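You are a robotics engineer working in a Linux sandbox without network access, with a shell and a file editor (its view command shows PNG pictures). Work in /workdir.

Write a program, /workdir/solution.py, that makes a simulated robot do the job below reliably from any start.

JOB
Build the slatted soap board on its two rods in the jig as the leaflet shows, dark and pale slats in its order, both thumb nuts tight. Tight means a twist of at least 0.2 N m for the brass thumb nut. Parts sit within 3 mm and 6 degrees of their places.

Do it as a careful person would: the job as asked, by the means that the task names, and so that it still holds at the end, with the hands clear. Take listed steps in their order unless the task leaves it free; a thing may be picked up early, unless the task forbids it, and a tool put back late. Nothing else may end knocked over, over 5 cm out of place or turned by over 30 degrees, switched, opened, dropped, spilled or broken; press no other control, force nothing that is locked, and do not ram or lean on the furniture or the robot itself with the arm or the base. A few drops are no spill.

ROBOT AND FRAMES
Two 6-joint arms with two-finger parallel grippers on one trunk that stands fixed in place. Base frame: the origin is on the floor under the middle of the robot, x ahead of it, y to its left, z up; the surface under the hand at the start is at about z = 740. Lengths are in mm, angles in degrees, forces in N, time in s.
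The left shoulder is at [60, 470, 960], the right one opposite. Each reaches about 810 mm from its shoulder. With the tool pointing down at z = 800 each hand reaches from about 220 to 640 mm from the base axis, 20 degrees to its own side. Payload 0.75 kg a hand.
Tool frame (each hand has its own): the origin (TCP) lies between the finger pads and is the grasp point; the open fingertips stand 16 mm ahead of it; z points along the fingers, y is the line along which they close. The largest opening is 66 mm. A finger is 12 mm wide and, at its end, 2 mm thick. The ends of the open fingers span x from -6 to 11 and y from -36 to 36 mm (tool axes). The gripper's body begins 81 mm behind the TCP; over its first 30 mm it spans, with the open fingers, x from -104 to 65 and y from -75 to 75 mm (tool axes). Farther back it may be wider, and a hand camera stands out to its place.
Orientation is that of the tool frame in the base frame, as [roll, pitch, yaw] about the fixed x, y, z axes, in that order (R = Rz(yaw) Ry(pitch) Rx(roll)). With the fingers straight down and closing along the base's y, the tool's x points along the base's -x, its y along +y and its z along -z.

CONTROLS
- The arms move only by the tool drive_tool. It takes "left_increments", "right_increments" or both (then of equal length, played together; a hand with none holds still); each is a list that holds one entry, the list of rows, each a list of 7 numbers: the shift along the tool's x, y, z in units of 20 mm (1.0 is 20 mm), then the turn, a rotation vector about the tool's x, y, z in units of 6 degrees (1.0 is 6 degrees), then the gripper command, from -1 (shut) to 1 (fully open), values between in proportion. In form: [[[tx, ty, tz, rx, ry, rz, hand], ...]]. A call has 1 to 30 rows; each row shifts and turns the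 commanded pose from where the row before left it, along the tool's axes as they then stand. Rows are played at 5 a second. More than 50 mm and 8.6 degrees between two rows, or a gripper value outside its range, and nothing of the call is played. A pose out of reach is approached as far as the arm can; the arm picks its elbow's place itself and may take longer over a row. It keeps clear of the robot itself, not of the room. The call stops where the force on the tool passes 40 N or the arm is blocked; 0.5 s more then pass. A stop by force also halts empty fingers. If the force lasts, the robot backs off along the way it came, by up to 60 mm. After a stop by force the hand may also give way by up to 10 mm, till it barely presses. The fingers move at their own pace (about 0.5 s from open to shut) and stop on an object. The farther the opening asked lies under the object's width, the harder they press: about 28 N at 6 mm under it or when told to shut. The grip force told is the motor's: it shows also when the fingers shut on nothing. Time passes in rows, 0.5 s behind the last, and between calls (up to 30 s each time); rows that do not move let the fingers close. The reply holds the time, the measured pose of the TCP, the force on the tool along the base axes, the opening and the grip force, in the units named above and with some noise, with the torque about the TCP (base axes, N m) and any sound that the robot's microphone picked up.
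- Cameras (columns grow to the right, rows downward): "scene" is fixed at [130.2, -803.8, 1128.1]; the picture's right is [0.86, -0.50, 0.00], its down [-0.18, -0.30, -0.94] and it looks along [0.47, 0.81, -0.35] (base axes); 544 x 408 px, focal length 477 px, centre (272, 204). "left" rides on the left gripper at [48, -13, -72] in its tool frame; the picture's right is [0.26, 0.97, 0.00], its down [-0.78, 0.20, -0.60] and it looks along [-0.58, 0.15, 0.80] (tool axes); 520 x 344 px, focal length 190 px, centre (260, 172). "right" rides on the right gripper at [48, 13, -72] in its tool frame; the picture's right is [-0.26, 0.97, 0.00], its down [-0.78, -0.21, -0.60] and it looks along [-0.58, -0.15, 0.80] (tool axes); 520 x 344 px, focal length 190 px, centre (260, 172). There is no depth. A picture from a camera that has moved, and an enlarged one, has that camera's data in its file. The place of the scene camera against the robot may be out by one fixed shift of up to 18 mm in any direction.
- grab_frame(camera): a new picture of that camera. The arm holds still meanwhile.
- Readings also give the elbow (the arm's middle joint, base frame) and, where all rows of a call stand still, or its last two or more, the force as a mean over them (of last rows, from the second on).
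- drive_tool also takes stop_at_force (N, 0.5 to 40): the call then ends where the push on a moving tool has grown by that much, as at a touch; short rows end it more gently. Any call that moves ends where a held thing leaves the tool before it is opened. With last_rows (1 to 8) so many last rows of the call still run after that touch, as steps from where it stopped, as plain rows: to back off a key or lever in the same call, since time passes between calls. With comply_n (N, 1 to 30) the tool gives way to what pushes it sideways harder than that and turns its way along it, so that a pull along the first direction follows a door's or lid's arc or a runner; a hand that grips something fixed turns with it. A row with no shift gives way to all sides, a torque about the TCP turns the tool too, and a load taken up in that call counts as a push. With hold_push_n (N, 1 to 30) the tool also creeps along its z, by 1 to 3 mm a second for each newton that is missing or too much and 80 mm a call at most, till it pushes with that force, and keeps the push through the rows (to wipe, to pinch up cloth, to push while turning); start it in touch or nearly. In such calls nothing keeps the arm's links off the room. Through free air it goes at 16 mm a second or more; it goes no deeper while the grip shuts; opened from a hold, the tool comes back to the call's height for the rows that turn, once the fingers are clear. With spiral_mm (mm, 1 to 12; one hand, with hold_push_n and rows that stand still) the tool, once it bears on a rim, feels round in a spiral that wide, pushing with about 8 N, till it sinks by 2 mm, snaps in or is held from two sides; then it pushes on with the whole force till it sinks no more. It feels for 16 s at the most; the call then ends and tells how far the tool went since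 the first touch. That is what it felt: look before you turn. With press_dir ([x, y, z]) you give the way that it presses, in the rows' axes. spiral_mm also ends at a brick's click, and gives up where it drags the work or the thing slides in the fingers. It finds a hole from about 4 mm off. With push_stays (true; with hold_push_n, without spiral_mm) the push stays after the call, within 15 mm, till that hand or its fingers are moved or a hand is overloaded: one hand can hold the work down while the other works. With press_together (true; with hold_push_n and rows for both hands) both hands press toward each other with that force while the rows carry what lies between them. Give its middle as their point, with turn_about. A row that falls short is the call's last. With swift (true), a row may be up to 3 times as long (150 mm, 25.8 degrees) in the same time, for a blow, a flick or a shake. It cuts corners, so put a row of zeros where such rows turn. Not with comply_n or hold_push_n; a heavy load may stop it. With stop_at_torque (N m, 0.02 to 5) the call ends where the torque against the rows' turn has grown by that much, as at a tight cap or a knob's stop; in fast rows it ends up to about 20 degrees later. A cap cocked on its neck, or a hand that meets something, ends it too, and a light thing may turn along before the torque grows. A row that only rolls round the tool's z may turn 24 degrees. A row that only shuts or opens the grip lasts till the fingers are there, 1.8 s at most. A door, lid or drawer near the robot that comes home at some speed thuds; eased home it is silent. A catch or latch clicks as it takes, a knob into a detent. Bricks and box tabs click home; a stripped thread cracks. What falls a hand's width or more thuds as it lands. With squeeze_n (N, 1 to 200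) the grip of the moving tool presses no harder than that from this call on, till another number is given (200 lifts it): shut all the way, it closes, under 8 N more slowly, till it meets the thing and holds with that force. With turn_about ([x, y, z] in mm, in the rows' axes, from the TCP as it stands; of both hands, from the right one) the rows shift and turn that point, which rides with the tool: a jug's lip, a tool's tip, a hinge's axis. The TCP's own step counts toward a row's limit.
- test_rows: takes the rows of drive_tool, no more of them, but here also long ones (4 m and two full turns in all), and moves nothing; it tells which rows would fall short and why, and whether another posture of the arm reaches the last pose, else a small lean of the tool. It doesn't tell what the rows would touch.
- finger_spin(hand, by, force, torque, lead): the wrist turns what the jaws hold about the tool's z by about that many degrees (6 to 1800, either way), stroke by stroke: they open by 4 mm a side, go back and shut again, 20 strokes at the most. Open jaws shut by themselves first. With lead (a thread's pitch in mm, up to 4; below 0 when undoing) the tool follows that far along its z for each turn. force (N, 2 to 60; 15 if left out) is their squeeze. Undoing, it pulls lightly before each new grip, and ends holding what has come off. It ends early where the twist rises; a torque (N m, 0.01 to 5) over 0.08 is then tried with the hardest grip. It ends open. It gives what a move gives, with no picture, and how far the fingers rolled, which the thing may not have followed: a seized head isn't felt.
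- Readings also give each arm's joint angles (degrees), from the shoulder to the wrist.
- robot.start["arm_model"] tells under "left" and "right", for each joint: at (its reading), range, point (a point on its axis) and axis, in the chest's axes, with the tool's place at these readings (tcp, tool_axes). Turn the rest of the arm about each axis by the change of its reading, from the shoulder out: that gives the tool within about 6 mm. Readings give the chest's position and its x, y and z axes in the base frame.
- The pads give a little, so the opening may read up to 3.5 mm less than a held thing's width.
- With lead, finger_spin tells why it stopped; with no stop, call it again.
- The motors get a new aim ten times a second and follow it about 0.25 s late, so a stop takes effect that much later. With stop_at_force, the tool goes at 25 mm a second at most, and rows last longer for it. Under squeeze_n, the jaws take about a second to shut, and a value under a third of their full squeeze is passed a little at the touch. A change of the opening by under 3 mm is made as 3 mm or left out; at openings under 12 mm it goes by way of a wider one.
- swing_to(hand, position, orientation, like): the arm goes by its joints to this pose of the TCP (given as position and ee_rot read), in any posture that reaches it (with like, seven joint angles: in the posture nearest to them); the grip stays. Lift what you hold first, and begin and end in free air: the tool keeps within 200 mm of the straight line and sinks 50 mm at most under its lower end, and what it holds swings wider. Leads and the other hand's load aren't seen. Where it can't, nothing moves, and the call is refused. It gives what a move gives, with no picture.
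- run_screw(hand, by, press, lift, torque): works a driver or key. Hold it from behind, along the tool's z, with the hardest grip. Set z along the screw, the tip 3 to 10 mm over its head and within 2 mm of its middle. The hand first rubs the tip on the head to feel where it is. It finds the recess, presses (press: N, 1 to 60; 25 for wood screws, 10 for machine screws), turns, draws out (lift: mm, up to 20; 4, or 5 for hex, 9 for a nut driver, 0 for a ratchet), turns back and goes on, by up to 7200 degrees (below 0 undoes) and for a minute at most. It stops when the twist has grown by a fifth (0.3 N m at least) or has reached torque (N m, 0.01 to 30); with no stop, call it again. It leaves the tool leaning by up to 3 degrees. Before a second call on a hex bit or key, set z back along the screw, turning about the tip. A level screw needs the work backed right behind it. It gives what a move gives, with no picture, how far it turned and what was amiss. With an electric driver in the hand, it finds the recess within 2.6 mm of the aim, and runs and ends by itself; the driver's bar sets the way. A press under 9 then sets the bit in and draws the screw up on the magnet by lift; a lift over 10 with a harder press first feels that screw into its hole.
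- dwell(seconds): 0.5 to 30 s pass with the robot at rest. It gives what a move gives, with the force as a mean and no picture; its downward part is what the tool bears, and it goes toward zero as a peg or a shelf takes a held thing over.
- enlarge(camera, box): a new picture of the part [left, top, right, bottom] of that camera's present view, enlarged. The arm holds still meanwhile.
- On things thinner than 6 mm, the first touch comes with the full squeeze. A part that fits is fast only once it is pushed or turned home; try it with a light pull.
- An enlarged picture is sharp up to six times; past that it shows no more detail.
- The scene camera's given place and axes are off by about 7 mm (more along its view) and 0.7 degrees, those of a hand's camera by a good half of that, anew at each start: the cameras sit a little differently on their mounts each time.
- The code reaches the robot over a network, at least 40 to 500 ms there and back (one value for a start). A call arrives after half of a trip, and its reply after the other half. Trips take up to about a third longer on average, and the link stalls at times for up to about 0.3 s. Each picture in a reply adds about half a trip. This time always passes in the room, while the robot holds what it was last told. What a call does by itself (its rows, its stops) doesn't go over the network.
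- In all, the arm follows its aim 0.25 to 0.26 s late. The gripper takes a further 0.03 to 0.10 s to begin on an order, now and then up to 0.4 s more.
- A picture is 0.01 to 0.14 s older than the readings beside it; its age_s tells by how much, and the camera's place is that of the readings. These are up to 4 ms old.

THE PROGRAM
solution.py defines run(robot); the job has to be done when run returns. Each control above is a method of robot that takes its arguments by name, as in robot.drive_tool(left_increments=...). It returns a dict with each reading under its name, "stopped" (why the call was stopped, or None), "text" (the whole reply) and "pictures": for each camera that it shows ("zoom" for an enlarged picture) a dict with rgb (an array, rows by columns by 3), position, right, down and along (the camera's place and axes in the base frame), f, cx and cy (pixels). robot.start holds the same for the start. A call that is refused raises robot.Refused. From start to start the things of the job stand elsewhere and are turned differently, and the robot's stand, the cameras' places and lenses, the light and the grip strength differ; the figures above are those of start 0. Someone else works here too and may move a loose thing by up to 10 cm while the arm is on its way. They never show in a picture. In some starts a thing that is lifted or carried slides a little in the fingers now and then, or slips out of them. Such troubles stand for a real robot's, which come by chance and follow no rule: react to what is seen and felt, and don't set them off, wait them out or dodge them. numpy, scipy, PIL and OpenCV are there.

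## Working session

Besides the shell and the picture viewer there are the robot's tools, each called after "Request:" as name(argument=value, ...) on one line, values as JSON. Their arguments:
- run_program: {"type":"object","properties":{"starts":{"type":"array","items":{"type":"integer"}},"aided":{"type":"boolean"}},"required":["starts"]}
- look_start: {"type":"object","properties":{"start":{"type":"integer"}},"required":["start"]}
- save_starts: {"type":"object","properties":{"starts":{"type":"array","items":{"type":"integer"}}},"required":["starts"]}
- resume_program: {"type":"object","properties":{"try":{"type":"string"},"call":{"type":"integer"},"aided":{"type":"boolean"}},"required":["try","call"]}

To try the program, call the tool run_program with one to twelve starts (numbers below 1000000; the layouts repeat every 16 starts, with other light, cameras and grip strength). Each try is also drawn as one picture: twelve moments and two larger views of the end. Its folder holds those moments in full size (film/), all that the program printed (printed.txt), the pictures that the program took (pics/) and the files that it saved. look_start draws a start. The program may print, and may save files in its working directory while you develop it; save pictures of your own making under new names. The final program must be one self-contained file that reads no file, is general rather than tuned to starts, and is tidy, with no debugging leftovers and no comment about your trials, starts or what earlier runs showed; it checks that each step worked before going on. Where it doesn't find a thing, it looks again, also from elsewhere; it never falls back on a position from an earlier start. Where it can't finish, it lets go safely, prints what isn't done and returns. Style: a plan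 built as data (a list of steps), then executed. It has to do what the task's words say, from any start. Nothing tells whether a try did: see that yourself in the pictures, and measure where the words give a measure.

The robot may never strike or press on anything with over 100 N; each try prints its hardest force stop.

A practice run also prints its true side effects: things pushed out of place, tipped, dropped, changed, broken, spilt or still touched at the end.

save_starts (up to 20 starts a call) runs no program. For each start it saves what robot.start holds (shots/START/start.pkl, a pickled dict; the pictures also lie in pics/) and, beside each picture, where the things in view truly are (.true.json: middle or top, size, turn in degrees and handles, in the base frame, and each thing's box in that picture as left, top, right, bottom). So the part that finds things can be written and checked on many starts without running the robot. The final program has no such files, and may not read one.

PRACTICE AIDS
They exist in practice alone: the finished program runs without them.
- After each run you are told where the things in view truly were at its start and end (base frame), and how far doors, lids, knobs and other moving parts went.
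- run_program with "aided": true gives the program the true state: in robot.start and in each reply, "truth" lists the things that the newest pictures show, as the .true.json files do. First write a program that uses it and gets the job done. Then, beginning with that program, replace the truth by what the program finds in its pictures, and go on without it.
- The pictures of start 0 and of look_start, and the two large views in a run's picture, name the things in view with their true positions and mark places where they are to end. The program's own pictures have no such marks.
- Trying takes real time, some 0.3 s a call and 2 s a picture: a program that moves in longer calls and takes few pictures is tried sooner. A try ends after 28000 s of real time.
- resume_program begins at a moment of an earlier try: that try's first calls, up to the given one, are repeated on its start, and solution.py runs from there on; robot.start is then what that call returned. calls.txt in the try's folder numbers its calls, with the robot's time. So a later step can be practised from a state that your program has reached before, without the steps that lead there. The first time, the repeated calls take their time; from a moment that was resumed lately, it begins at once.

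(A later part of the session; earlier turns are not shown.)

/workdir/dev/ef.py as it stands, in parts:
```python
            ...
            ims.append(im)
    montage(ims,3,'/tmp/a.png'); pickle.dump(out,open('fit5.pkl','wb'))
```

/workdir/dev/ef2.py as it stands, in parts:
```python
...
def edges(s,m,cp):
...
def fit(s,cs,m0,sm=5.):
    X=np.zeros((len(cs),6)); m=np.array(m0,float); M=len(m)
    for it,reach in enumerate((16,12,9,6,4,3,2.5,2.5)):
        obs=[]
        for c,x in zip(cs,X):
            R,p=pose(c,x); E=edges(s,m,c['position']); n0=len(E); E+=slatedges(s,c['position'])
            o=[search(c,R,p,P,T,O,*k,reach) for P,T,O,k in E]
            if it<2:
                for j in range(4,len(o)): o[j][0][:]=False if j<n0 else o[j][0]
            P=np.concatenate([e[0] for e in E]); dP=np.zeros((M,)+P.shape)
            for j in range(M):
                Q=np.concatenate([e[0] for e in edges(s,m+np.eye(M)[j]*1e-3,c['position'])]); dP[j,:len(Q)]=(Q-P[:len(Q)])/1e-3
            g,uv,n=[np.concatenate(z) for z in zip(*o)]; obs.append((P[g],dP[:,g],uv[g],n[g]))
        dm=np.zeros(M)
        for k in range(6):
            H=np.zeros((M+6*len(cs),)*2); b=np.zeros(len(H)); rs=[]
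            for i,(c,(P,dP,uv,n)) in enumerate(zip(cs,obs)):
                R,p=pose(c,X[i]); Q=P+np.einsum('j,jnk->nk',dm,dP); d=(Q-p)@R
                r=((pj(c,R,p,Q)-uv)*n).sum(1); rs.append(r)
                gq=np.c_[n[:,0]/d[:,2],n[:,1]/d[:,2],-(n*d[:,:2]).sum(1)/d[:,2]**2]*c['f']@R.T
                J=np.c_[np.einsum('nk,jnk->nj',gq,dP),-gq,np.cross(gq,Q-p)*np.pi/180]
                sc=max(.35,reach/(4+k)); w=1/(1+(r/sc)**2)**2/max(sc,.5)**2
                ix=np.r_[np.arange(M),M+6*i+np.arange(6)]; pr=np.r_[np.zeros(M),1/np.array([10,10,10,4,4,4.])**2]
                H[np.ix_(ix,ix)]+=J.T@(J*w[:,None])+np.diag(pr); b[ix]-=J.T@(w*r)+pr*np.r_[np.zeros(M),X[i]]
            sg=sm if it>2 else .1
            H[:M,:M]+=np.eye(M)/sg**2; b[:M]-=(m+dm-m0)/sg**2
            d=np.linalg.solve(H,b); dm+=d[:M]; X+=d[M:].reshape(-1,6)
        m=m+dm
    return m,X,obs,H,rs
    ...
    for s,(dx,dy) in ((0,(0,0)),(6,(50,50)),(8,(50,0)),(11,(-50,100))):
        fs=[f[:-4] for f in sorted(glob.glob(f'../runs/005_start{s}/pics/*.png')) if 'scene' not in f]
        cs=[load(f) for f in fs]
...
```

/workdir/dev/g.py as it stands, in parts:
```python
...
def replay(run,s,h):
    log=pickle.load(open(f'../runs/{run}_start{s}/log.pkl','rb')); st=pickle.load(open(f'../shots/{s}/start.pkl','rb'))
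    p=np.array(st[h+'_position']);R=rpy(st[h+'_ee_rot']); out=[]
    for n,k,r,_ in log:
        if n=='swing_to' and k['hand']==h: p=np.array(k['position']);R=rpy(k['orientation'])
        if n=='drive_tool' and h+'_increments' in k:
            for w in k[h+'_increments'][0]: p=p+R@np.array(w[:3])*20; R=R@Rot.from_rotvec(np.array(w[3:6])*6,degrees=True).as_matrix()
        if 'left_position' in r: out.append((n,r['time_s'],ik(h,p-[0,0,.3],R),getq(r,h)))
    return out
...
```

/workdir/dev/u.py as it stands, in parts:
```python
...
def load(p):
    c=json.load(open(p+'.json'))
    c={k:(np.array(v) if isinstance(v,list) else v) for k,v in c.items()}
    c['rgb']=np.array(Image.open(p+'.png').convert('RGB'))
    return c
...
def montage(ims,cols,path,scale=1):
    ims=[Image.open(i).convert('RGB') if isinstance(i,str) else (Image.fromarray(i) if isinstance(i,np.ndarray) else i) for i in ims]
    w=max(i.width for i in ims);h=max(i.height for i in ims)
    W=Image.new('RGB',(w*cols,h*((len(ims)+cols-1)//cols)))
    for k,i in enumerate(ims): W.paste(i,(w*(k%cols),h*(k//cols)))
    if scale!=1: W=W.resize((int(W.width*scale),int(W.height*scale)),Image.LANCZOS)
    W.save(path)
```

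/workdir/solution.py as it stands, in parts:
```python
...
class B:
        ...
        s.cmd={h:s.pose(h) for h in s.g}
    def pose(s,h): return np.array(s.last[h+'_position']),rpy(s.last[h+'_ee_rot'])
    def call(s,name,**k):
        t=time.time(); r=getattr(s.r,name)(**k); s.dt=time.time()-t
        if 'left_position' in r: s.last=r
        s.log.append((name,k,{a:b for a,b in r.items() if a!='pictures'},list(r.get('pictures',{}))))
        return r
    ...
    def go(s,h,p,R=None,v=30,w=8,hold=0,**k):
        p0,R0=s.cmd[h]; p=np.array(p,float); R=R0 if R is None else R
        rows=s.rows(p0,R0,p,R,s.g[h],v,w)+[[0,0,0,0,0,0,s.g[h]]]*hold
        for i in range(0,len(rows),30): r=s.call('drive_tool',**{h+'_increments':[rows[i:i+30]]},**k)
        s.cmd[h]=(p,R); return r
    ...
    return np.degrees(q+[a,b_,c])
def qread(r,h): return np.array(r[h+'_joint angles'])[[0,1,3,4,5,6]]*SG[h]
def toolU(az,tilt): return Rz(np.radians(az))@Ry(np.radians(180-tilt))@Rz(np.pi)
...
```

```bash
mkdir -p /workdir/src; cd /workdir/src; cat > 10_base.py <<'EOF'
"""Builds the slatted soap board on the two rods of its jig.

Lengths are in mm and angles in degrees.  Poses are 4 x 4 matrices in the jig's frame: its origin
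lies on the floor under the middle of the jig, x points away from the robot and y along the jig.
The arms are calibrated while they work, from the edges of the mat and the jig in every picture.
"""
from dataclasses import dataclass, field

import cv2
import numpy as np
from scipy.spatial.transform import Rotation

# ---------------------------------------------------------------------------------------------
# Sizes of the workplace and the parts

TABLE_Z, MAT_Z, TABLE_FRONT = 740.0, 748.0, -230.0
MAT_LOW, MAT_HIGH = np.array([-190.0, -360.0]), np.array([130.0, 420.0])
RAIL = (28.0, 110.0)                    # half width and half length over both rails
STOP = (20.0, 130.3, 142.3)             # end stops: half width, inner and outer face
JIG_TOP = MAT_Z + 14.0
ROD_Y = {"right": -95.0, "left": 95.0}
ROD_RADIUS, ROD_TOP = 3.0, 915.0
SLAT = np.array([130.0, 12.0, 9.0])     # half sizes
HOLE_AT, HOLE_RADIUS = 95.0, 3.6
ROUND = {"spacer": (9.0, 5.0), "nut": (13.0, 7.5)}      # radius and half height
HANDLE_HALF_WIDTH, HANDLE_THICK = 9.0, 3.0
HANDLE_LINE = np.array([[-107, 3], [-57, 3], [-38, 31], [38, 31], [57, 3], [107, 3.0]])
STAND_FRONT, STAND_TOP = 180.0, 835.0   # the robot's own stand, base frame
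LAYER = 2 * SLAT[2] + 2 * ROUND["spacer"][1]
X, Y, Z = np.eye(3)
OTHER = {"left": "right", "right": "left"}


class Trouble(Exception):
    """A step went wrong and may be tried again."""


# ---------------------------------------------------------------------------------------------
# Geometry


def turn(vector):
    """Rotation matrix of a rotation vector."""
    return cv2.Rodrigues(np.radians(np.asarray(vector, float)))[0]


def turn_of(matrix):
    """Rotation vector of a rotation matrix."""
    return Rotation.from_matrix(matrix).as_rotvec(degrees=True)


def spin(axis, angle):
    """Rotation matrices about the axis 0, 1 or 2, for one angle or an array of them."""
    angle = np.radians(angle)
    i, j = (axis + 1) % 3, (axis + 2) % 3
    out = np.zeros(np.shape(angle) + (3, 3))
    out[..., axis, axis] = 1
    out[..., i, i] = out[..., j, j] = np.cos(angle)
    out[..., j, i], out[..., i, j] = np.sin(angle), -np.sin(angle)
    return out


def pose(position=(0, 0, 0), rotation=np.eye(3)):
    position = np.asarray(position, float)
    out = np.zeros(np.broadcast_shapes(position.shape[:-1], rotation.shape[:-2]) + (4, 4))
    out[..., :3, :3], out[..., :3, 3], out[..., 3, 3] = rotation, position, 1
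    return out


def inverse(frame):
    return np.linalg.inv(frame)


def carry(frame, points):
    """Points given in a frame (or in each of many frames), in the frame's parent."""
    points = np.asarray(points, float)
    if points.ndim == 1:
        return frame[..., :3, :3] @ points + frame[..., :3, 3]
    return points @ np.swapaxes(frame[..., :3, :3], -1, -2) + frame[..., None, :3, 3]


def shifted(frame, offset):
    out = frame.copy()
    out[..., :3, 3] += offset
    return out


def nudged(frame, step):
    """The frame shifted by step[:3] and turned about its own origin by step[3:]."""
    return pose(frame[:3, 3] + step[:3], turn(step[3:]) @ frame[:3, :3])


def unit(vector):
    return vector / np.maximum(np.linalg.norm(vector, axis=-1, keepdims=True), 1e-9)


def angle_between(a, b):
    return np.degrees(np.arccos(np.clip(np.sum(unit(a) * unit(b), axis=-1), -1, 1)))


def leaning(heading, tilt):
    """Tool axes: fingers down, tilted towards the heading; a positive tilt has the camera on top."""
    return spin(2, heading) @ spin(1, 180.0 - np.asarray(tilt, float)) @ spin(2, 180.0)


# ---------------------------------------------------------------------------------------------
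# Kinematics, in the base frame

UPPER_ARM, ELBOW_OFFSET, FOREARM, WRIST = 305.85, 11.227, 300.0, 200.0
SHOULDER = {"left": np.array([60.0, 470.0, 960.3]), "right": np.array([60.0, -470.0, 960.3])}
JOINT_SIGN = {"left": np.array([-1, 1, 1, -1, 1, -1]), "right": np.ones(6)}
JOINT_LOW = np.array([-120.0, -60.0, 20.0, -168.0, 12.0, -168.0])
JOINT_HIGH = np.array([120.0, 66.0, 165.0, 168.0, 102.0, 168.0])


def linkage(hand, q):
    """A point on each joint's axis, the axes and the tool's pose, for one posture or many."""
    q = np.asarray(q, float)
    base = spin(2, q[..., 0])
    upper = base @ spin(1, q[..., 1] + ELBOW_OFFSET)
    fore = base @ spin(1, q[..., 1] + q[..., 2])
    rolled = fore @ spin(2, q[..., 3])
    tool = rolled @ spin(1, q[..., 4]) @ spin(2, q[..., 5])
    elbow = SHOULDER[hand] + UPPER_ARM * upper[..., 2]
    wrist = elbow + FOREARM * fore[..., 2]
    shoulder = np.broadcast_to(SHOULDER[hand], elbow.shape)
    points = np.stack([shoulder, shoulder, elbow, wrist, wrist, wrist], -2)
    axes = np.stack([base[..., 2], base[..., 1], base[..., 1], fore[..., 2], rolled[..., 1],
                     tool[..., 2]], -2)
    return points, axes, pose(wrist + WRIST * tool[..., 2], tool)


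def forward(hand, q):
    return linkage(hand, q)[2]


def backward(hand, tool):
    """Joint angles for tool poses (elbow up, wrist bent forward); NaN where out of reach."""
    wrist = tool[..., :3, 3] - WRIST * tool[..., :3, 2] - SHOULDER[hand]
    cosine = (np.sum(wrist ** 2, -1) - UPPER_ARM ** 2 - FOREARM ** 2) / (2 * UPPER_ARM * FOREARM)
    bend = np.arccos(np.where(np.abs(cosine) < 1, cosine, np.nan))
    lift = (np.arctan2(np.hypot(wrist[..., 0], wrist[..., 1]), wrist[..., 2])
            - np.arctan2(FOREARM * np.sin(bend), UPPER_ARM + FOREARM * np.cos(bend)))
    heading = np.degrees(np.arctan2(wrist[..., 1], wrist[..., 0]))
    lift, bend = np.degrees(lift) - ELBOW_OFFSET, np.degrees(bend) + ELBOW_OFFSET
    rest = np.swapaxes(spin(2, heading) @ spin(1, lift + bend), -1, -2) @ tool[..., :3, :3]
    return np.stack([heading, lift, bend,
                     np.degrees(np.arctan2(rest[..., 1, 2], rest[..., 0, 2])),
                     np.degrees(np.arccos(np.clip(rest[..., 2, 2], -1, 1))),
                     np.degrees(np.arctan2(rest[..., 2, 1], -rest[..., 2, 0]))], -1)


def joint_room(q):
    """Degrees left to the nearest joint limit; negative for a posture that cannot be taken."""
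    return np.nan_to_num(np.minimum(q - JOINT_LOW, JOINT_HIGH - q).min(-1), nan=-99.0)


def jacobian(hand, q, point):
    """Shift of a point on the hand and turn of the hand for one degree of each joint."""
    points, axes, _ = linkage(hand, q)
    return np.vstack([np.radians(np.cross(axes, point - points)).T, axes.T])


def gravity_torque(hand, q):
    """Rough torque of the arm's own weight on each joint, N m."""
    points, axes, tool = linkage(hand, q)
    shoulder, elbow, wrist = (points[..., i, :] for i in (1, 2, 3))
    links = ((0.80, 0.32 * shoulder + 0.68 * elbow, 2), (0.75, 0.4 * elbow + 0.6 * wrist, 3),
             (0.75, carry(tool, [-10, 0, -100]), 6))
    torque = 0.0
    for mass, centre, joints in links:
        moment = np.cross(centre[..., None, :] - points, -9.81e-3 * mass * Z)
        torque = torque + np.sum(moment * axes, -1) * (np.arange(6) < joints)
    return torque


def read_tool(hand, reply):
    rotation = Rotation.from_euler("xyz", reply[hand + "_ee_rot"], degrees=True).as_matrix()
    return pose(reply[hand + "_position"], rotation)


def refine_joints(hand, q, tool, angle_noise, joint_noise):
    """Joint angles that agree with the rounded reading q and with a read pose of the tool."""
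    for _ in range(2):
        model = forward(hand, q)
        weight = np.r_[[1 / 0.07] * 3, [1 / angle_noise] * 3]
        error = np.r_[tool[:3, 3] - model[:3, 3], turn_of(tool[:3, :3] @ model[:3, :3].T)]
        matrix = np.vstack([jacobian(hand, q, model[:3, 3]) * weight[:, None],
                            np.eye(6) / joint_noise])
        q = q + np.linalg.lstsq(matrix, np.r_[error * weight, np.zeros(6)], rcond=None)[0]
    return q


def read_joints(hand, reply):
    q = np.array(reply[hand + "_joint angles"], float)[[0, 1, 3, 4, 5, 6]] * JOINT_SIGN[hand]
    return refine_joints(hand, q, read_tool(hand, reply), 0.04, 0.1)
EOF
cat > 20_vision.py <<'EOF'


# ---------------------------------------------------------------------------------------------
# Pictures and edges

ANY, TEAL, NOT_TEAL, WOOD, NOT_WOOD, LIGHT, BLACK, NOT_BLACK, BRASS = range(9)


def colour_classes(rgb):
    """For each colour, whether it belongs to each of the classes above (last axis)."""
    rgb = rgb + 6.0
    red, blue = np.log(rgb[..., 0] / rgb[..., 1]), np.log(rgb[..., 2] / rgb[..., 1])
    level = rgb.mean(-1)
    teal = (red < -0.14) & (red - 0.5 * blue < -0.13) & (level > 32)
    wood = (red - blue > 0.30) & (red > -0.04)
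    black = (level < 115) & (np.abs(red) < 0.17) & (np.abs(red - blue) < 0.26)
    light = ~teal & (level > 95)
    brass = (blue < -0.5) & (red - blue > 0.6) & (red < 0.45)
    return np.stack([level > 0, teal, ~teal, wood, ~wood, light, black, ~black, brass], -1)


class Picture:
    """One picture; `camera` is the best known pose of its camera in the jig's frame."""

    def __init__(self, data, hand=None):
        self.hand = hand
        self.rgb = cv2.GaussianBlur(np.asarray(data["rgb"], np.float32), (0, 0), 0.6)
        self.f, self.centre = float(data["f"]), np.array([data["cx"], data["cy"]], float)
        u, _, v = np.linalg.svd(np.column_stack([data["right"], data["down"], data["along"]]))
        self.told = pose(data["position"], u @ v)
        self.camera = self.told
        self.hidden = np.zeros(self.rgb.shape[:2], np.uint8)
        self.size = np.array(self.rgb.shape[1::-1])

    def local(self, points):
        return (np.asarray(points, float) - self.camera[:3, 3]) @ self.camera[:3, :3]

    def project(self, points):
        local = self.local(points)
        return self.centre + self.f * local[..., :2] / np.maximum(local[..., 2:], 1.0)

    def on_level(self, pixels, height):
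        """Where the rays of the pixels meet a level plane."""
        flat = (np.asarray(pixels, float) - self.centre) / self.f
        rays = np.concatenate([flat, np.ones_like(flat[..., :1])], -1) @ self.camera[:3, :3].T
        reach = (height - self.camera[2, 3]) / np.minimum(rays[..., 2:], -1e-3)
        return self.camera[:3, 3] + rays * reach

    def sample(self, pixels, image=None):
        grid = np.clip(pixels - 0.5, -5, 5000).astype(np.float32)
        image = self.rgb if image is None else image
        return cv2.remap(image, grid[..., 0], grid[..., 1], cv2.INTER_LINEAR,
                         borderMode=cv2.BORDER_REPLICATE)

    def shows(self, pixels, border=3):
        """Whether pixels lie in the picture and not behind the hand or its load."""
        inside = np.all((pixels > border) & (pixels < self.size - border), -1)
        index = np.clip(pixels, 0, self.size - 1).astype(int)
        return inside & (self.hidden[index[..., 1], index[..., 0]] == 0)

    def outline(self, points, margin=0):
        """Mask of the convex outline of the points."""
        mask = np.zeros_like(self.hidden)
        points = points[self.local(points)[:, 2] > 3]
        if len(points) > 2:
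            hull = cv2.convexHull(np.clip(self.project(points) - 0.5, -2e4, 2e4)
                                  .round().astype(np.int32))
            cv2.fillConvexPoly(mask, hull, 1)
            if margin:
                cv2.polylines(mask, [hull], True, 1, 2 * int(margin) + 1)
        return mask


def edge_line(a, b, outward, inner, outer, step=5.0):
    """Samples of a straight edge.  A row holds point, tangent, outward way and two classes."""
    a, b = np.asarray(a, float), np.asarray(b, float)
    count = max(2, int(np.linalg.norm(b - a) / step))
    rows = np.empty((count, 11))
    rows[:, :3] = a + (b - a) * ((np.arange(count) + 0.5) / count)[:, None]
    rows[:, 3:6], rows[:, 6:9], rows[:, 9:] = unit(b - a), outward, (inner, outer)
    return rows


def edge_ring(centre, radius, inner, outer, count=40):
    """Samples of a circle about the z axis."""
    angle = np.arange(count) * 2 * np.pi / count
    radial = np.column_stack([np.cos(angle), np.sin(angle), 0 * angle])
    return np.column_stack([centre + radius * radial, np.cross(Z, radial), radial,
                            np.tile((inner, outer), (count, 1))])


def edges_in(frame, edges):
    out = edges.copy()
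    out[:, :3] = carry(frame, edges[:, :3])
    out[:, 3:6], out[:, 6:9] = edges[:, 3:6] @ frame[:3, :3].T, edges[:, 6:9] @ frame[:3, :3].T
    return out


def box_outline(low, high, eye, inner, outer, sides=range(4), inset=2.0, step=5.0, near=True):
    """The level edges of an upright box that bound it as seen from the eye."""
    rows = []
    for side in sides:
        axis, other, top = side // 2, 1 - side // 2, side % 2
        outward = np.eye(3)[axis] * (1 if top else -1)
        a, b = np.zeros(3), np.zeros(3)
        a[axis] = b[axis] = (high if top else low)[axis]
        a[other], b[other] = low[other] + inset, high[other] - inset
        facing = (eye - a) @ outward > 0
        a[2] = b[2] = low[2] if facing and near else high[2]
        if not facing:
            rows.append(edge_line(a, b, outward, inner, outer, step))
        elif near:
            rows.append(edge_line(a, b, outward, inner, outer, step))
        else:
            rows.append(edge_line(a, b, outward, inner, ANY, step))
    return np.vstack(rows)


def find_edges(picture, edges, reach):
    """Searches across each edge sample, `reach` pixels each way, for the step in colour.

    Returns the rows that were found, their pixels, their normals and how many were in view.
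    """
    points = edges[:, :3]
    pixels = picture.project(points)
    tangent = unit(picture.project(points + 0.1 * edges[:, 3:6]) - pixels)
    normal = tangent[:, ::-1] * [-1, 1]
    normal *= np.sign(np.sum((picture.project(points + 0.1 * edges[:, 6:9]) - pixels) * normal,
                             1))[:, None]
    rows = np.flatnonzero(picture.shows(pixels) & (picture.local(points)[:, 2] > 15))
    if not len(rows):
        return rows, pixels[rows], normal[rows], 0
    reach = np.broadcast_to(reach, len(edges))[rows, None]
    steps = np.arange(-int(2 * reach.max()) - 6, int(2 * reach.max()) + 7) / 2
    lines = pixels[rows, None] + normal[rows, None] * steps[:, None]
    colours = sum(picture.sample(lines + side * tangent[rows, None]) for side in (-1, 0, 1)) / 3
    slope = np.pad(np.linalg.norm(colours[:, 2:] - colours[:, :-2], axis=-1), ((0, 0), (1, 1)))
    classes, each = colour_classes(colours), np.arange(len(rows))
    inner, outer = (classes[each, :, edges[rows, k].astype(int)] for k in (9, 10))
    peak = np.zeros(slope.shape, bool)
    peak[:, 5:-5] = (inner[:, :-10] & outer[:, 10:] & (slope[:, 5:-5] >= slope[:, 4:-6])
                     & (slope[:, 5:-5] >= slope[:, 6:-4]) & (slope[:, 5:-5] > 7))
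    score = (peak & (np.abs(steps) <= reach)) * np.sqrt(slope) * np.exp(-(steps / reach) ** 2)
    best = np.clip(score.argmax(1), 1, len(steps) - 2)
    before, at, after = (slope[each, best + k] for k in (-1, 0, 1))
    offset = steps[best] + 0.25 * (before - after) / np.minimum(before - 2 * at + after, -1e-6)
    found = pixels[rows] + normal[rows] * offset[:, None]
    good = (score.max(1) > 0) & picture.shows(found)
    return rows[good], found[good], normal[rows[good]], len(rows)


def pixel_gradient(picture, points, normal):
    """Change of a point's place along a normal in the picture for each mm that it moves."""
    local = picture.local(points)
    depth = np.maximum(local[:, 2:], 1.0)
    gradient = np.hstack([normal / depth, -np.sum(normal * local[:, :2], 1, keepdims=True)
                          / depth ** 2])
    return picture.f * gradient @ picture.camera[:3, :3].T


def twist_gradient(gradient, points, pivot):
    """The same for a shift of all points and their turn about a pivot."""
    return np.hstack([gradient, np.radians(np.cross(points - pivot, gradient))])


def robust_weight(error, scale, noise):
    return 1 / (1 + (error / scale) ** 2) ** 2 / max(noise, scale) ** 2
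EOF
cd ../dev; cat > mk.py <<'EOF'
import glob,sys
def build(extra=()):
    return ''.join(open(f).read() for f in sorted(glob.glob('/workdir/src/[0-9]*.py')))+''.join(open(f).read() for f in extra)
if __name__=='__main__':
    open('/workdir/dev/S.py','w').write(build())
    open('/workdir/solution.py','w').write(build(sys.argv[1:]))
EOF
python3 mk.py; cat > fing.py <<'EOF'
from S import *
import pickle,u
from scipy.spatial import ConvexHull
np.set_printoptions(precision=2,suppress=True,linewidth=170)
NOM={}
for h in SHOULDER:
    T=[]
    for s in range(16):
        d=pickle.load(open(f'../shots/{s}/start.pkl','rb'))
        T.append(inverse(forward(h,read_joints(h,d)))@Picture(d['pictures'][h]).told)
    T=np.array(T); NOM[h]=T.mean(0); print(h,T.mean(0)[:3].round(4).tolist(),T.std(0)[:3,3])
def verts(g,opening,side):
    xa,xb,zt,t,xa2,xb2,yi,yo,y0=g
    V=np.array([[xa,0,zt],[xb,0,zt],[xa,t,zt],[xb,t,zt],[xa2,yi,-20],[xb2,yi,-20],[xa2,yo,-20],[xb2,yo,-20]],float)
    V[:,1]=side*(V[:,1]+opening/2+y0); return V
def sil(pic,g,op,hull=None):
    E=[];H=[]
    for k,side in enumerate((-1,1)):
        V=verts(g,op,side); idx=ConvexHull(pic.project(V)).vertices if hull is None else hull[k]; H.append(idx)
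        for a,b in zip(idx,np.roll(idx,-1)):
            if a>3 and b>3: continue
            if a<4 and b<4 and a%2==b%2: continue
            e=edge_line(V[a],V[b],0*X,BLACK,ANY,np.linalg.norm(V[a]-V[b])/(10.5 if max(a,b)<4 else 24.5))[1:-1]
            n=np.cross(V[b]-V[a],V[a]-pic.camera[:3,3]); n*=np.sign(n@(V[a]-V.mean(0))); e[:,6:9]=unit(n); E.append(e)
    return np.vstack(E),H
data=[]
for s in range(16):
    d=pickle.load(open(f'../shots/{s}/start.pkl','rb'))
    for h in SHOULDER: data.append([(s,h),[(Picture(d['pictures'][h]),66.)]])
import glob
D={k:v for k,v in data}
for s in (0,6,8,11):
    for f in sorted(glob.glob(f'../runs/005_start{s}/pics/*.png'))[3:]:
        if 'scene' not in f: D[(s,'left' if 'left' in f else 'right')].append((Picture(u.load(f[:-4])),66.))
log=pickle.load(open('../runs/006_start9/log.pkl','rb')); ops=[r['right_opening'] for n,k,r,_ in log if n=='drive_tool']; print(ops)
fs=sorted(glob.glob('../runs/006_start9/pics/*.png'))[6:]
for i,f in enumerate(fs[:6]): D[(9,'right')].append((Picture(u.load(f[:-4])),ops[i//2]))
g=np.array([10,-1,16,1.5,18,-17.5,2.4,15.5,0.]); g0=g.copy(); M={k:np.zeros(6) for k in D}; keys=list(D); G=len(g)
for it,reach in enumerate((18,14,10,8,6,4,3,3,2.5,2.5,2.5)):
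    obs=[]
    for i,k in enumerate(keys):
        for pic,op in D[k]:
            pic.camera=nudged(NOM[k[1]],M[k]); E,H=sil(pic,g,op); z=pic.f/190
            rows,px,n,_=find_edges(pic,E,reach*z)
            dP=np.array([(sil(pic,g+np.eye(G)[j]*1e-3,op,H)[0][:,:3]-E[:,:3])/1e-3 for j in range(G)])
            obs.append((i,k,pic,E[rows,:3],dP[:,rows],px,n,z))
    dg=np.zeros(G)
    for kk in range(4):
        A=np.zeros((G+6*len(keys),)*2);b=np.zeros(len(A));rs={}
        for i,k,pic,P,dP,px,n,z in obs:
            pic.camera=nudged(NOM[k[1]],M[k]); Q=P+np.einsum('j,jnk->nk',dg,dP); r=((pic.project(Q)-px)*n).sum(1); gr=pixel_gradient(pic,Q,n)
            J=np.c_[np.einsum('nk,jnk->nj',gr,dP),-twist_gradient(gr,Q,pic.camera[:3,3])]; w=robust_weight(r,max(.4,reach/(3+kk))*z**.5,.5)
            ix=np.r_[np.arange(G),G+6*i+np.arange(6)]; A[np.ix_(ix,ix)]+=J.T@(J*w[:,None]); b[ix]-=J.T@(w*r); rs.setdefault(k,[]).append(r)
        pr=np.r_[np.ones(G)/(3 if it>2 else .05)**2,np.tile(1/np.array([3,3,3,.3,.3,.3])**2,len(keys))]; pr[2]=pr[8]=1e4
        d=np.linalg.solve(A+np.diag(pr),b-pr*np.r_[g+dg-g0,np.concatenate([M[k] for k in keys])]); dg+=d[:G]
        for i,k in enumerate(keys): M[k]+=d[G+6*i:][:6]
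    g=g+dg
print(g); A_=np.array(list(M.values())); print(A_.mean(0),A_.std(0),abs(A_).max(0))
print([(len(np.concatenate(v)),round(float(np.median(abs(np.concatenate(v)))),2)) for k,v in rs.items()])
for k in ((0,'right'),(0,'left'),(6,'right'),(6,'left'),(8,'right'),(8,'left'),(11,'right'),(11,'left')): print(k,M[k])
ims=[]
for pic,op in D[(9,'right')][2::2]:
    im=np.clip(pic.rgb*1.3,0,255).astype(np.uint8)
    for p in pic.project(sil(pic,g,op)[0][:,:3]): cv2.circle(im,(int(p[0]),int(p[1])),1,(255,0,255),-1)
    ims.append(im)
u.montage(ims,3,'/tmp/a.png')
EOF
time python3 fing.py
```

```text
left [[0.2561, -0.7758, -0.5767, 48.2353], [0.9667, 0.2057, 0.1525, -12.9853], [0.0003, -0.5966, 0.8026, -71.9237]] [0.49 0.53 0.14]
right [[-0.2557, -0.7759, -0.5767, 48.2753], [0.9668, -0.205, -0.1528, 12.7874], [0.0003, -0.5966, 0.8026, -72.8584]] [0.24 0.17 0.18]
[65.9, 45.1, 24.1, 0.0]
[  8.43  -1.06  16.     2.79  16.08 -14.11   3.63  17.46   0.  ]
[ 0.   -0.06  1.37 -0.05  0.01  0.01] [3.19 2.49 4.14 0.13 0.18 0.38] [ 6.98  5.85 10.58  0.3   0.4   1.33]
[(379, 0.09), (711, 0.08), (94, 0.11), (98, 0.07), (91, 0.09), (87, 0.09), (59, 0.08), (102, 0.14), (43, 0.08), (102, 0.14), (67, 0.09), (103, 0.08), (310, 0.11), (610, 0.12), (80, 0.08), (72, 0.09), (304, 0.27), (677, 0.13), (88, 0.08), (366, 0.17), (104, 0.08), (102, 0.07), (312, 0.16), (697, 0.08), (76, 0.1), (101, 0.08), (99, 0.12), (67, 0.08), (65, 0.08), (98, 0.05), (22, 0.12), (100, 0.07)]
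(0, 'right') [ 2.34  2.41  0.54 -0.19  0.   -0.34]
(0, 'left') [ 1.8  -5.85  3.03  0.18 -0.09 -0.13]
(6, 'right') [-2.71 -3.48  1.3  -0.12 -0.11 -0.14]
(6, 'left') [-0.24  1.09 -4.1  -0.19 -0.04 -0.21]
(8, 'right') [ 1.49 -0.37  1.85  0.02  0.38 -0.18]
(8, 'left') [-2.31  1.72 10.58  0.15 -0.4  -1.09]
(11, 'right') [-4.97  1.24  7.32 -0.04 -0.02 -0.3 ]
(11, 'left') [-3.35 -3.06 10.28  0.14  0.33  1.33]
real	0m5.970s
user	0m5.671s
sys	0m0.338s
```

View /tmp/a.png

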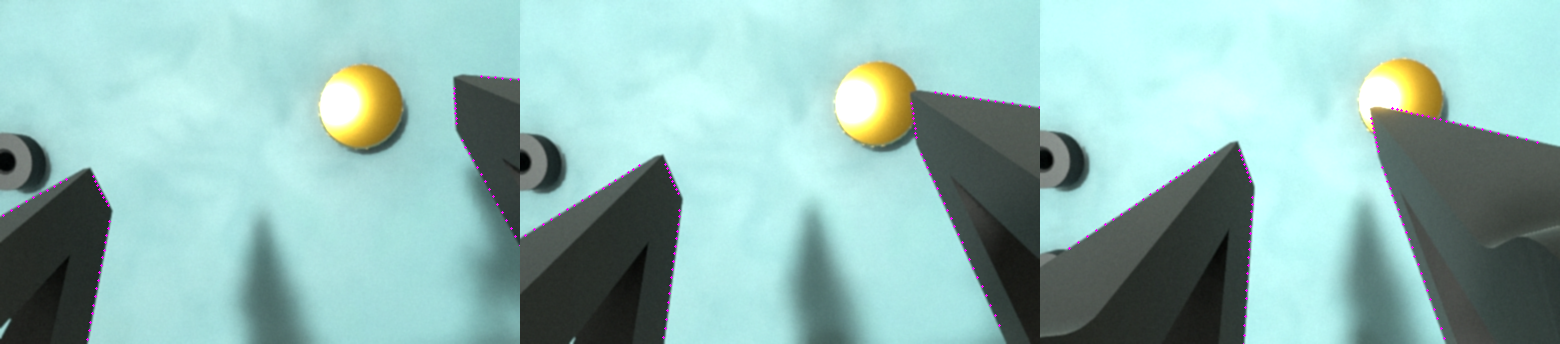

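```bash
cd /workdir; ls; ls dev src runs; cat src/10_base.py
```

```text
dev
pics
runs
shots
solution.py
src
start0
dev:
D5.pkl
S.py
base0.py
ef.py
ef2.py
fing.py
fit5.pkl
g.py
kf.py
kin0.py
lib0.py
mk.py
ov.py
top.py
u.py

runs:
002_start0
003_start3
004_start4
005_start0
005_start11
005_start6
005_start8
006_start0
006_start6
006_start9

src:
10_base.py
20_vision.py
"""Builds the slatted soap board on the two rods of its jig.

Lengths are in mm and angles in degrees.  Poses are 4 x 4 matrices in the jig's frame: its origin
lies on the floor under the middle of the jig, x points away from the robot and y along the jig.
The arms are calibrated while they work, from the edges of the mat and the jig in every picture.
"""
from dataclasses import dataclass, field

import cv2
import numpy as np
from scipy.spatial.transform import Rotation

# ---------------------------------------------------------------------------------------------
# Sizes of the workplace and the parts

TABLE_Z, MAT_Z, TABLE_FRONT = 740.0, 748.0, -230.0
MAT_LOW, MAT_HIGH = np.array([-190.0, -360.0]), np.array([130.0, 420.0])
RAIL = (28.0, 110.0)                    # half width and half length over both rails
STOP = (20.0, 130.3, 142.3)             # end stops: half width, inner and outer face
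JIG_TOP = MAT_Z + 14.0
ROD_Y = {"right": -95.0, "left": 95.0}
ROD_RADIUS, ROD_TOP = 3.0, 915.0
SLAT = np.array([130.0, 12.0, 9.0])     # half sizes
HOLE_AT, HOLE_RADIUS = 95.0, 3.6
ROUND = {"spacer": (9.0, 5.0), "nut": (13.0, 7.5)}      # radius and half height
HANDLE_HALF_WIDTH, HANDLE_THICK = 9.0, 3.0
HANDLE_LINE = np.array([[-107, 3], [-57, 3], [-38, 31], [38, 31], [57, 3], [107, 3.0]])
STAND_FRONT, STAND_TOP = 180.0, 835.0   # the robot's own stand, base frame
LAYER = 2 * SLAT[2] + 2 * ROUND["spacer"][1]
X, Y, Z = np.eye(3)
OTHER = {"left": "right", "right": "left"}


class Trouble(Exception):
    """A step went wrong and may be tried again."""


# ---------------------------------------------------------------------------------------------
# Geometry


def turn(vector):
    """Rotation matrix of a rotation vector."""
    return cv2.Rodrigues(np.radians(np.asarray(vector, float)))[0]


def turn_of(matrix):
    """Rotation vector of a rotation matrix."""
    return Rotation.from_matrix(matrix).as_rotvec(degrees=True)


def spin(axis, angle):
    """Rotation matrices about the axis 0, 1 or 2, for one angle or an array of them."""
    angle = np.radians(angle)
    i, j = (axis + 1) % 3, (axis + 2) % 3
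    out = np.zeros(np.shape(angle) + (3, 3))
    out[..., axis, axis] = 1
    out[..., i, i] = out[..., j, j] = np.cos(angle)
    out[..., j, i], out[..., i, j] = np.sin(angle), -np.sin(angle)
    return out


def pose(position=(0, 0, 0), rotation=np.eye(3)):
    position = np.asarray(position, float)
    out = np.zeros(np.broadcast_shapes(position.shape[:-1], rotation.shape[:-2]) + (4, 4))
    out[..., :3, :3], out[..., :3, 3], out[..., 3, 3] = rotation, position, 1
    return out


def inverse(frame):
    return np.linalg.inv(frame)


def carry(frame, points):
    """Points given in a frame (or in each of many frames), in the frame's parent."""
    points = np.asarray(points, float)
    if points.ndim == 1:
        return frame[..., :3, :3] @ points + frame[..., :3, 3]
    return points @ np.swapaxes(frame[..., :3, :3], -1, -2) + frame[..., None, :3, 3]


def shifted(frame, offset):
    out = frame.copy()
    out[..., :3, 3] += offset
    return out


def nudged(frame, step):
    """The frame shifted by step[:3] and turned about its own origin by step[3:]."""
    return pose(frame[:3, 3] + step[:3], turn(step[3:]) @ frame[:3, :3])


def unit(vector):
    return vector / np.maximum(np.linalg.norm(vector, axis=-1, keepdims=True), 1e-9)


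def angle_between(a, b):
    return np.degrees(np.arccos(np.clip(np.sum(unit(a) * unit(b), axis=-1), -1, 1)))


def leaning(heading, tilt):
    """Tool axes: fingers down, tilted towards the heading; a positive tilt has the camera on top."""
    return spin(2, heading) @ spin(1, 180.0 - np.asarray(tilt, float)) @ spin(2, 180.0)


# ---------------------------------------------------------------------------------------------
# Kinematics, in the base frame

UPPER_ARM, ELBOW_OFFSET, FOREARM, WRIST = 305.85, 11.227, 300.0, 200.0
SHOULDER = {"left": np.array([60.0, 470.0, 960.3]), "right": np.array([60.0, -470.0, 960.3])}
JOINT_SIGN = {"left": np.array([-1, 1, 1, -1, 1, -1]), "right": np.ones(6)}
JOINT_LOW = np.array([-120.0, -60.0, 20.0, -168.0, 12.0, -168.0])
JOINT_HIGH = np.array([120.0, 66.0, 165.0, 168.0, 102.0, 168.0])


def linkage(hand, q):
    """A point on each joint's axis, the axes and the tool's pose, for one posture or many."""
    q = np.asarray(q, float)
    base = spin(2, q[..., 0])
    upper = base @ spin(1, q[..., 1] + ELBOW_OFFSET)
    fore = base @ spin(1, q[..., 1] + q[..., 2])
    rolled = fore @ spin(2, q[..., 3])
    tool = rolled @ spin(1, q[..., 4]) @ spin(2, q[..., 5])
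    elbow = SHOULDER[hand] + UPPER_ARM * upper[..., 2]
    wrist = elbow + FOREARM * fore[..., 2]
    shoulder = np.broadcast_to(SHOULDER[hand], elbow.shape)
    points = np.stack([shoulder, shoulder, elbow, wrist, wrist, wrist], -2)
    axes = np.stack([base[..., 2], base[..., 1], base[..., 1], fore[..., 2], rolled[..., 1],
                     tool[..., 2]], -2)
    return points, axes, pose(wrist + WRIST * tool[..., 2], tool)


def forward(hand, q):
    return linkage(hand, q)[2]


def backward(hand, tool):
    """Joint angles for tool poses (elbow up, wrist bent forward); NaN where out of reach."""
    wrist = tool[..., :3, 3] - WRIST * tool[..., :3, 2] - SHOULDER[hand]
    cosine = (np.sum(wrist ** 2, -1) - UPPER_ARM ** 2 - FOREARM ** 2) / (2 * UPPER_ARM * FOREARM)
    bend = np.arccos(np.where(np.abs(cosine) < 1, cosine, np.nan))
    lift = (np.arctan2(np.hypot(wrist[..., 0], wrist[..., 1]), wrist[..., 2])
            - np.arctan2(FOREARM * np.sin(bend), UPPER_ARM + FOREARM * np.cos(bend)))
    heading = np.degrees(np.arctan2(wrist[..., 1], wrist[..., 0]))
    lift, bend = np.degrees(lift) - ELBOW_OFFSET, np.degrees(bend) + ELBOW_OFFSET
    rest = np.swapaxes(spin(2, heading) @ spin(1, lift + bend), -1, -2) @ tool[..., :3, :3]
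    return np.stack([heading, lift, bend,
                     np.degrees(np.arctan2(rest[..., 1, 2], rest[..., 0, 2])),
                     np.degrees(np.arccos(np.clip(rest[..., 2, 2], -1, 1))),
                     np.degrees(np.arctan2(rest[..., 2, 1], -rest[..., 2, 0]))], -1)


def joint_room(q):
    """Degrees left to the nearest joint limit; negative for a posture that cannot be taken."""
    return np.nan_to_num(np.minimum(q - JOINT_LOW, JOINT_HIGH - q).min(-1), nan=-99.0)


def jacobian(hand, q, point):
    """Shift of a point on the hand and turn of the hand for one degree of each joint."""
    points, axes, _ = linkage(hand, q)
    return np.vstack([np.radians(np.cross(axes, point - points)).T, axes.T])


def gravity_torque(hand, q):
    """Rough torque of the arm's own weight on each joint, N m."""
    points, axes, tool = linkage(hand, q)
    shoulder, elbow, wrist = (points[..., i, :] for i in (1, 2, 3))
    links = ((0.80, 0.32 * shoulder + 0.68 * elbow, 2), (0.75, 0.4 * elbow + 0.6 * wrist, 3),
             (0.75, carry(tool, [-10, 0, -100]), 6))
    torque = 0.0
    for mass, centre, joints in links:
        moment = np.cross(centre[..., None, :] - points, -9.81e-3 * mass * Z)
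        torque = torque + np.sum(moment * axes, -1) * (np.arange(6) < joints)
    return torque


def read_tool(hand, reply):
    rotation = Rotation.from_euler("xyz", reply[hand + "_ee_rot"], degrees=True).as_matrix()
    return pose(reply[hand + "_position"], rotation)


def refine_joints(hand, q, tool, angle_noise, joint_noise):
    """Joint angles that agree with the rounded reading q and with a read pose of the tool."""
    for _ in range(2):
        model = forward(hand, q)
        weight = np.r_[[1 / 0.07] * 3, [1 / angle_noise] * 3]
        error = np.r_[tool[:3, 3] - model[:3, 3], turn_of(tool[:3, :3] @ model[:3, :3].T)]
        matrix = np.vstack([jacobian(hand, q, model[:3, 3]) * weight[:, None],
                            np.eye(6) / joint_noise])
        q = q + np.linalg.lstsq(matrix, np.r_[error * weight, np.zeros(6)], rcond=None)[0]
    return q


def read_joints(hand, reply):
    q = np.array(reply[hand + "_joint angles"], float)[[0, 1, 3, 4, 5, 6]] * JOINT_SIGN[hand]
    return refine_joints(hand, q, read_tool(hand, reply), 0.04, 0.1)
```

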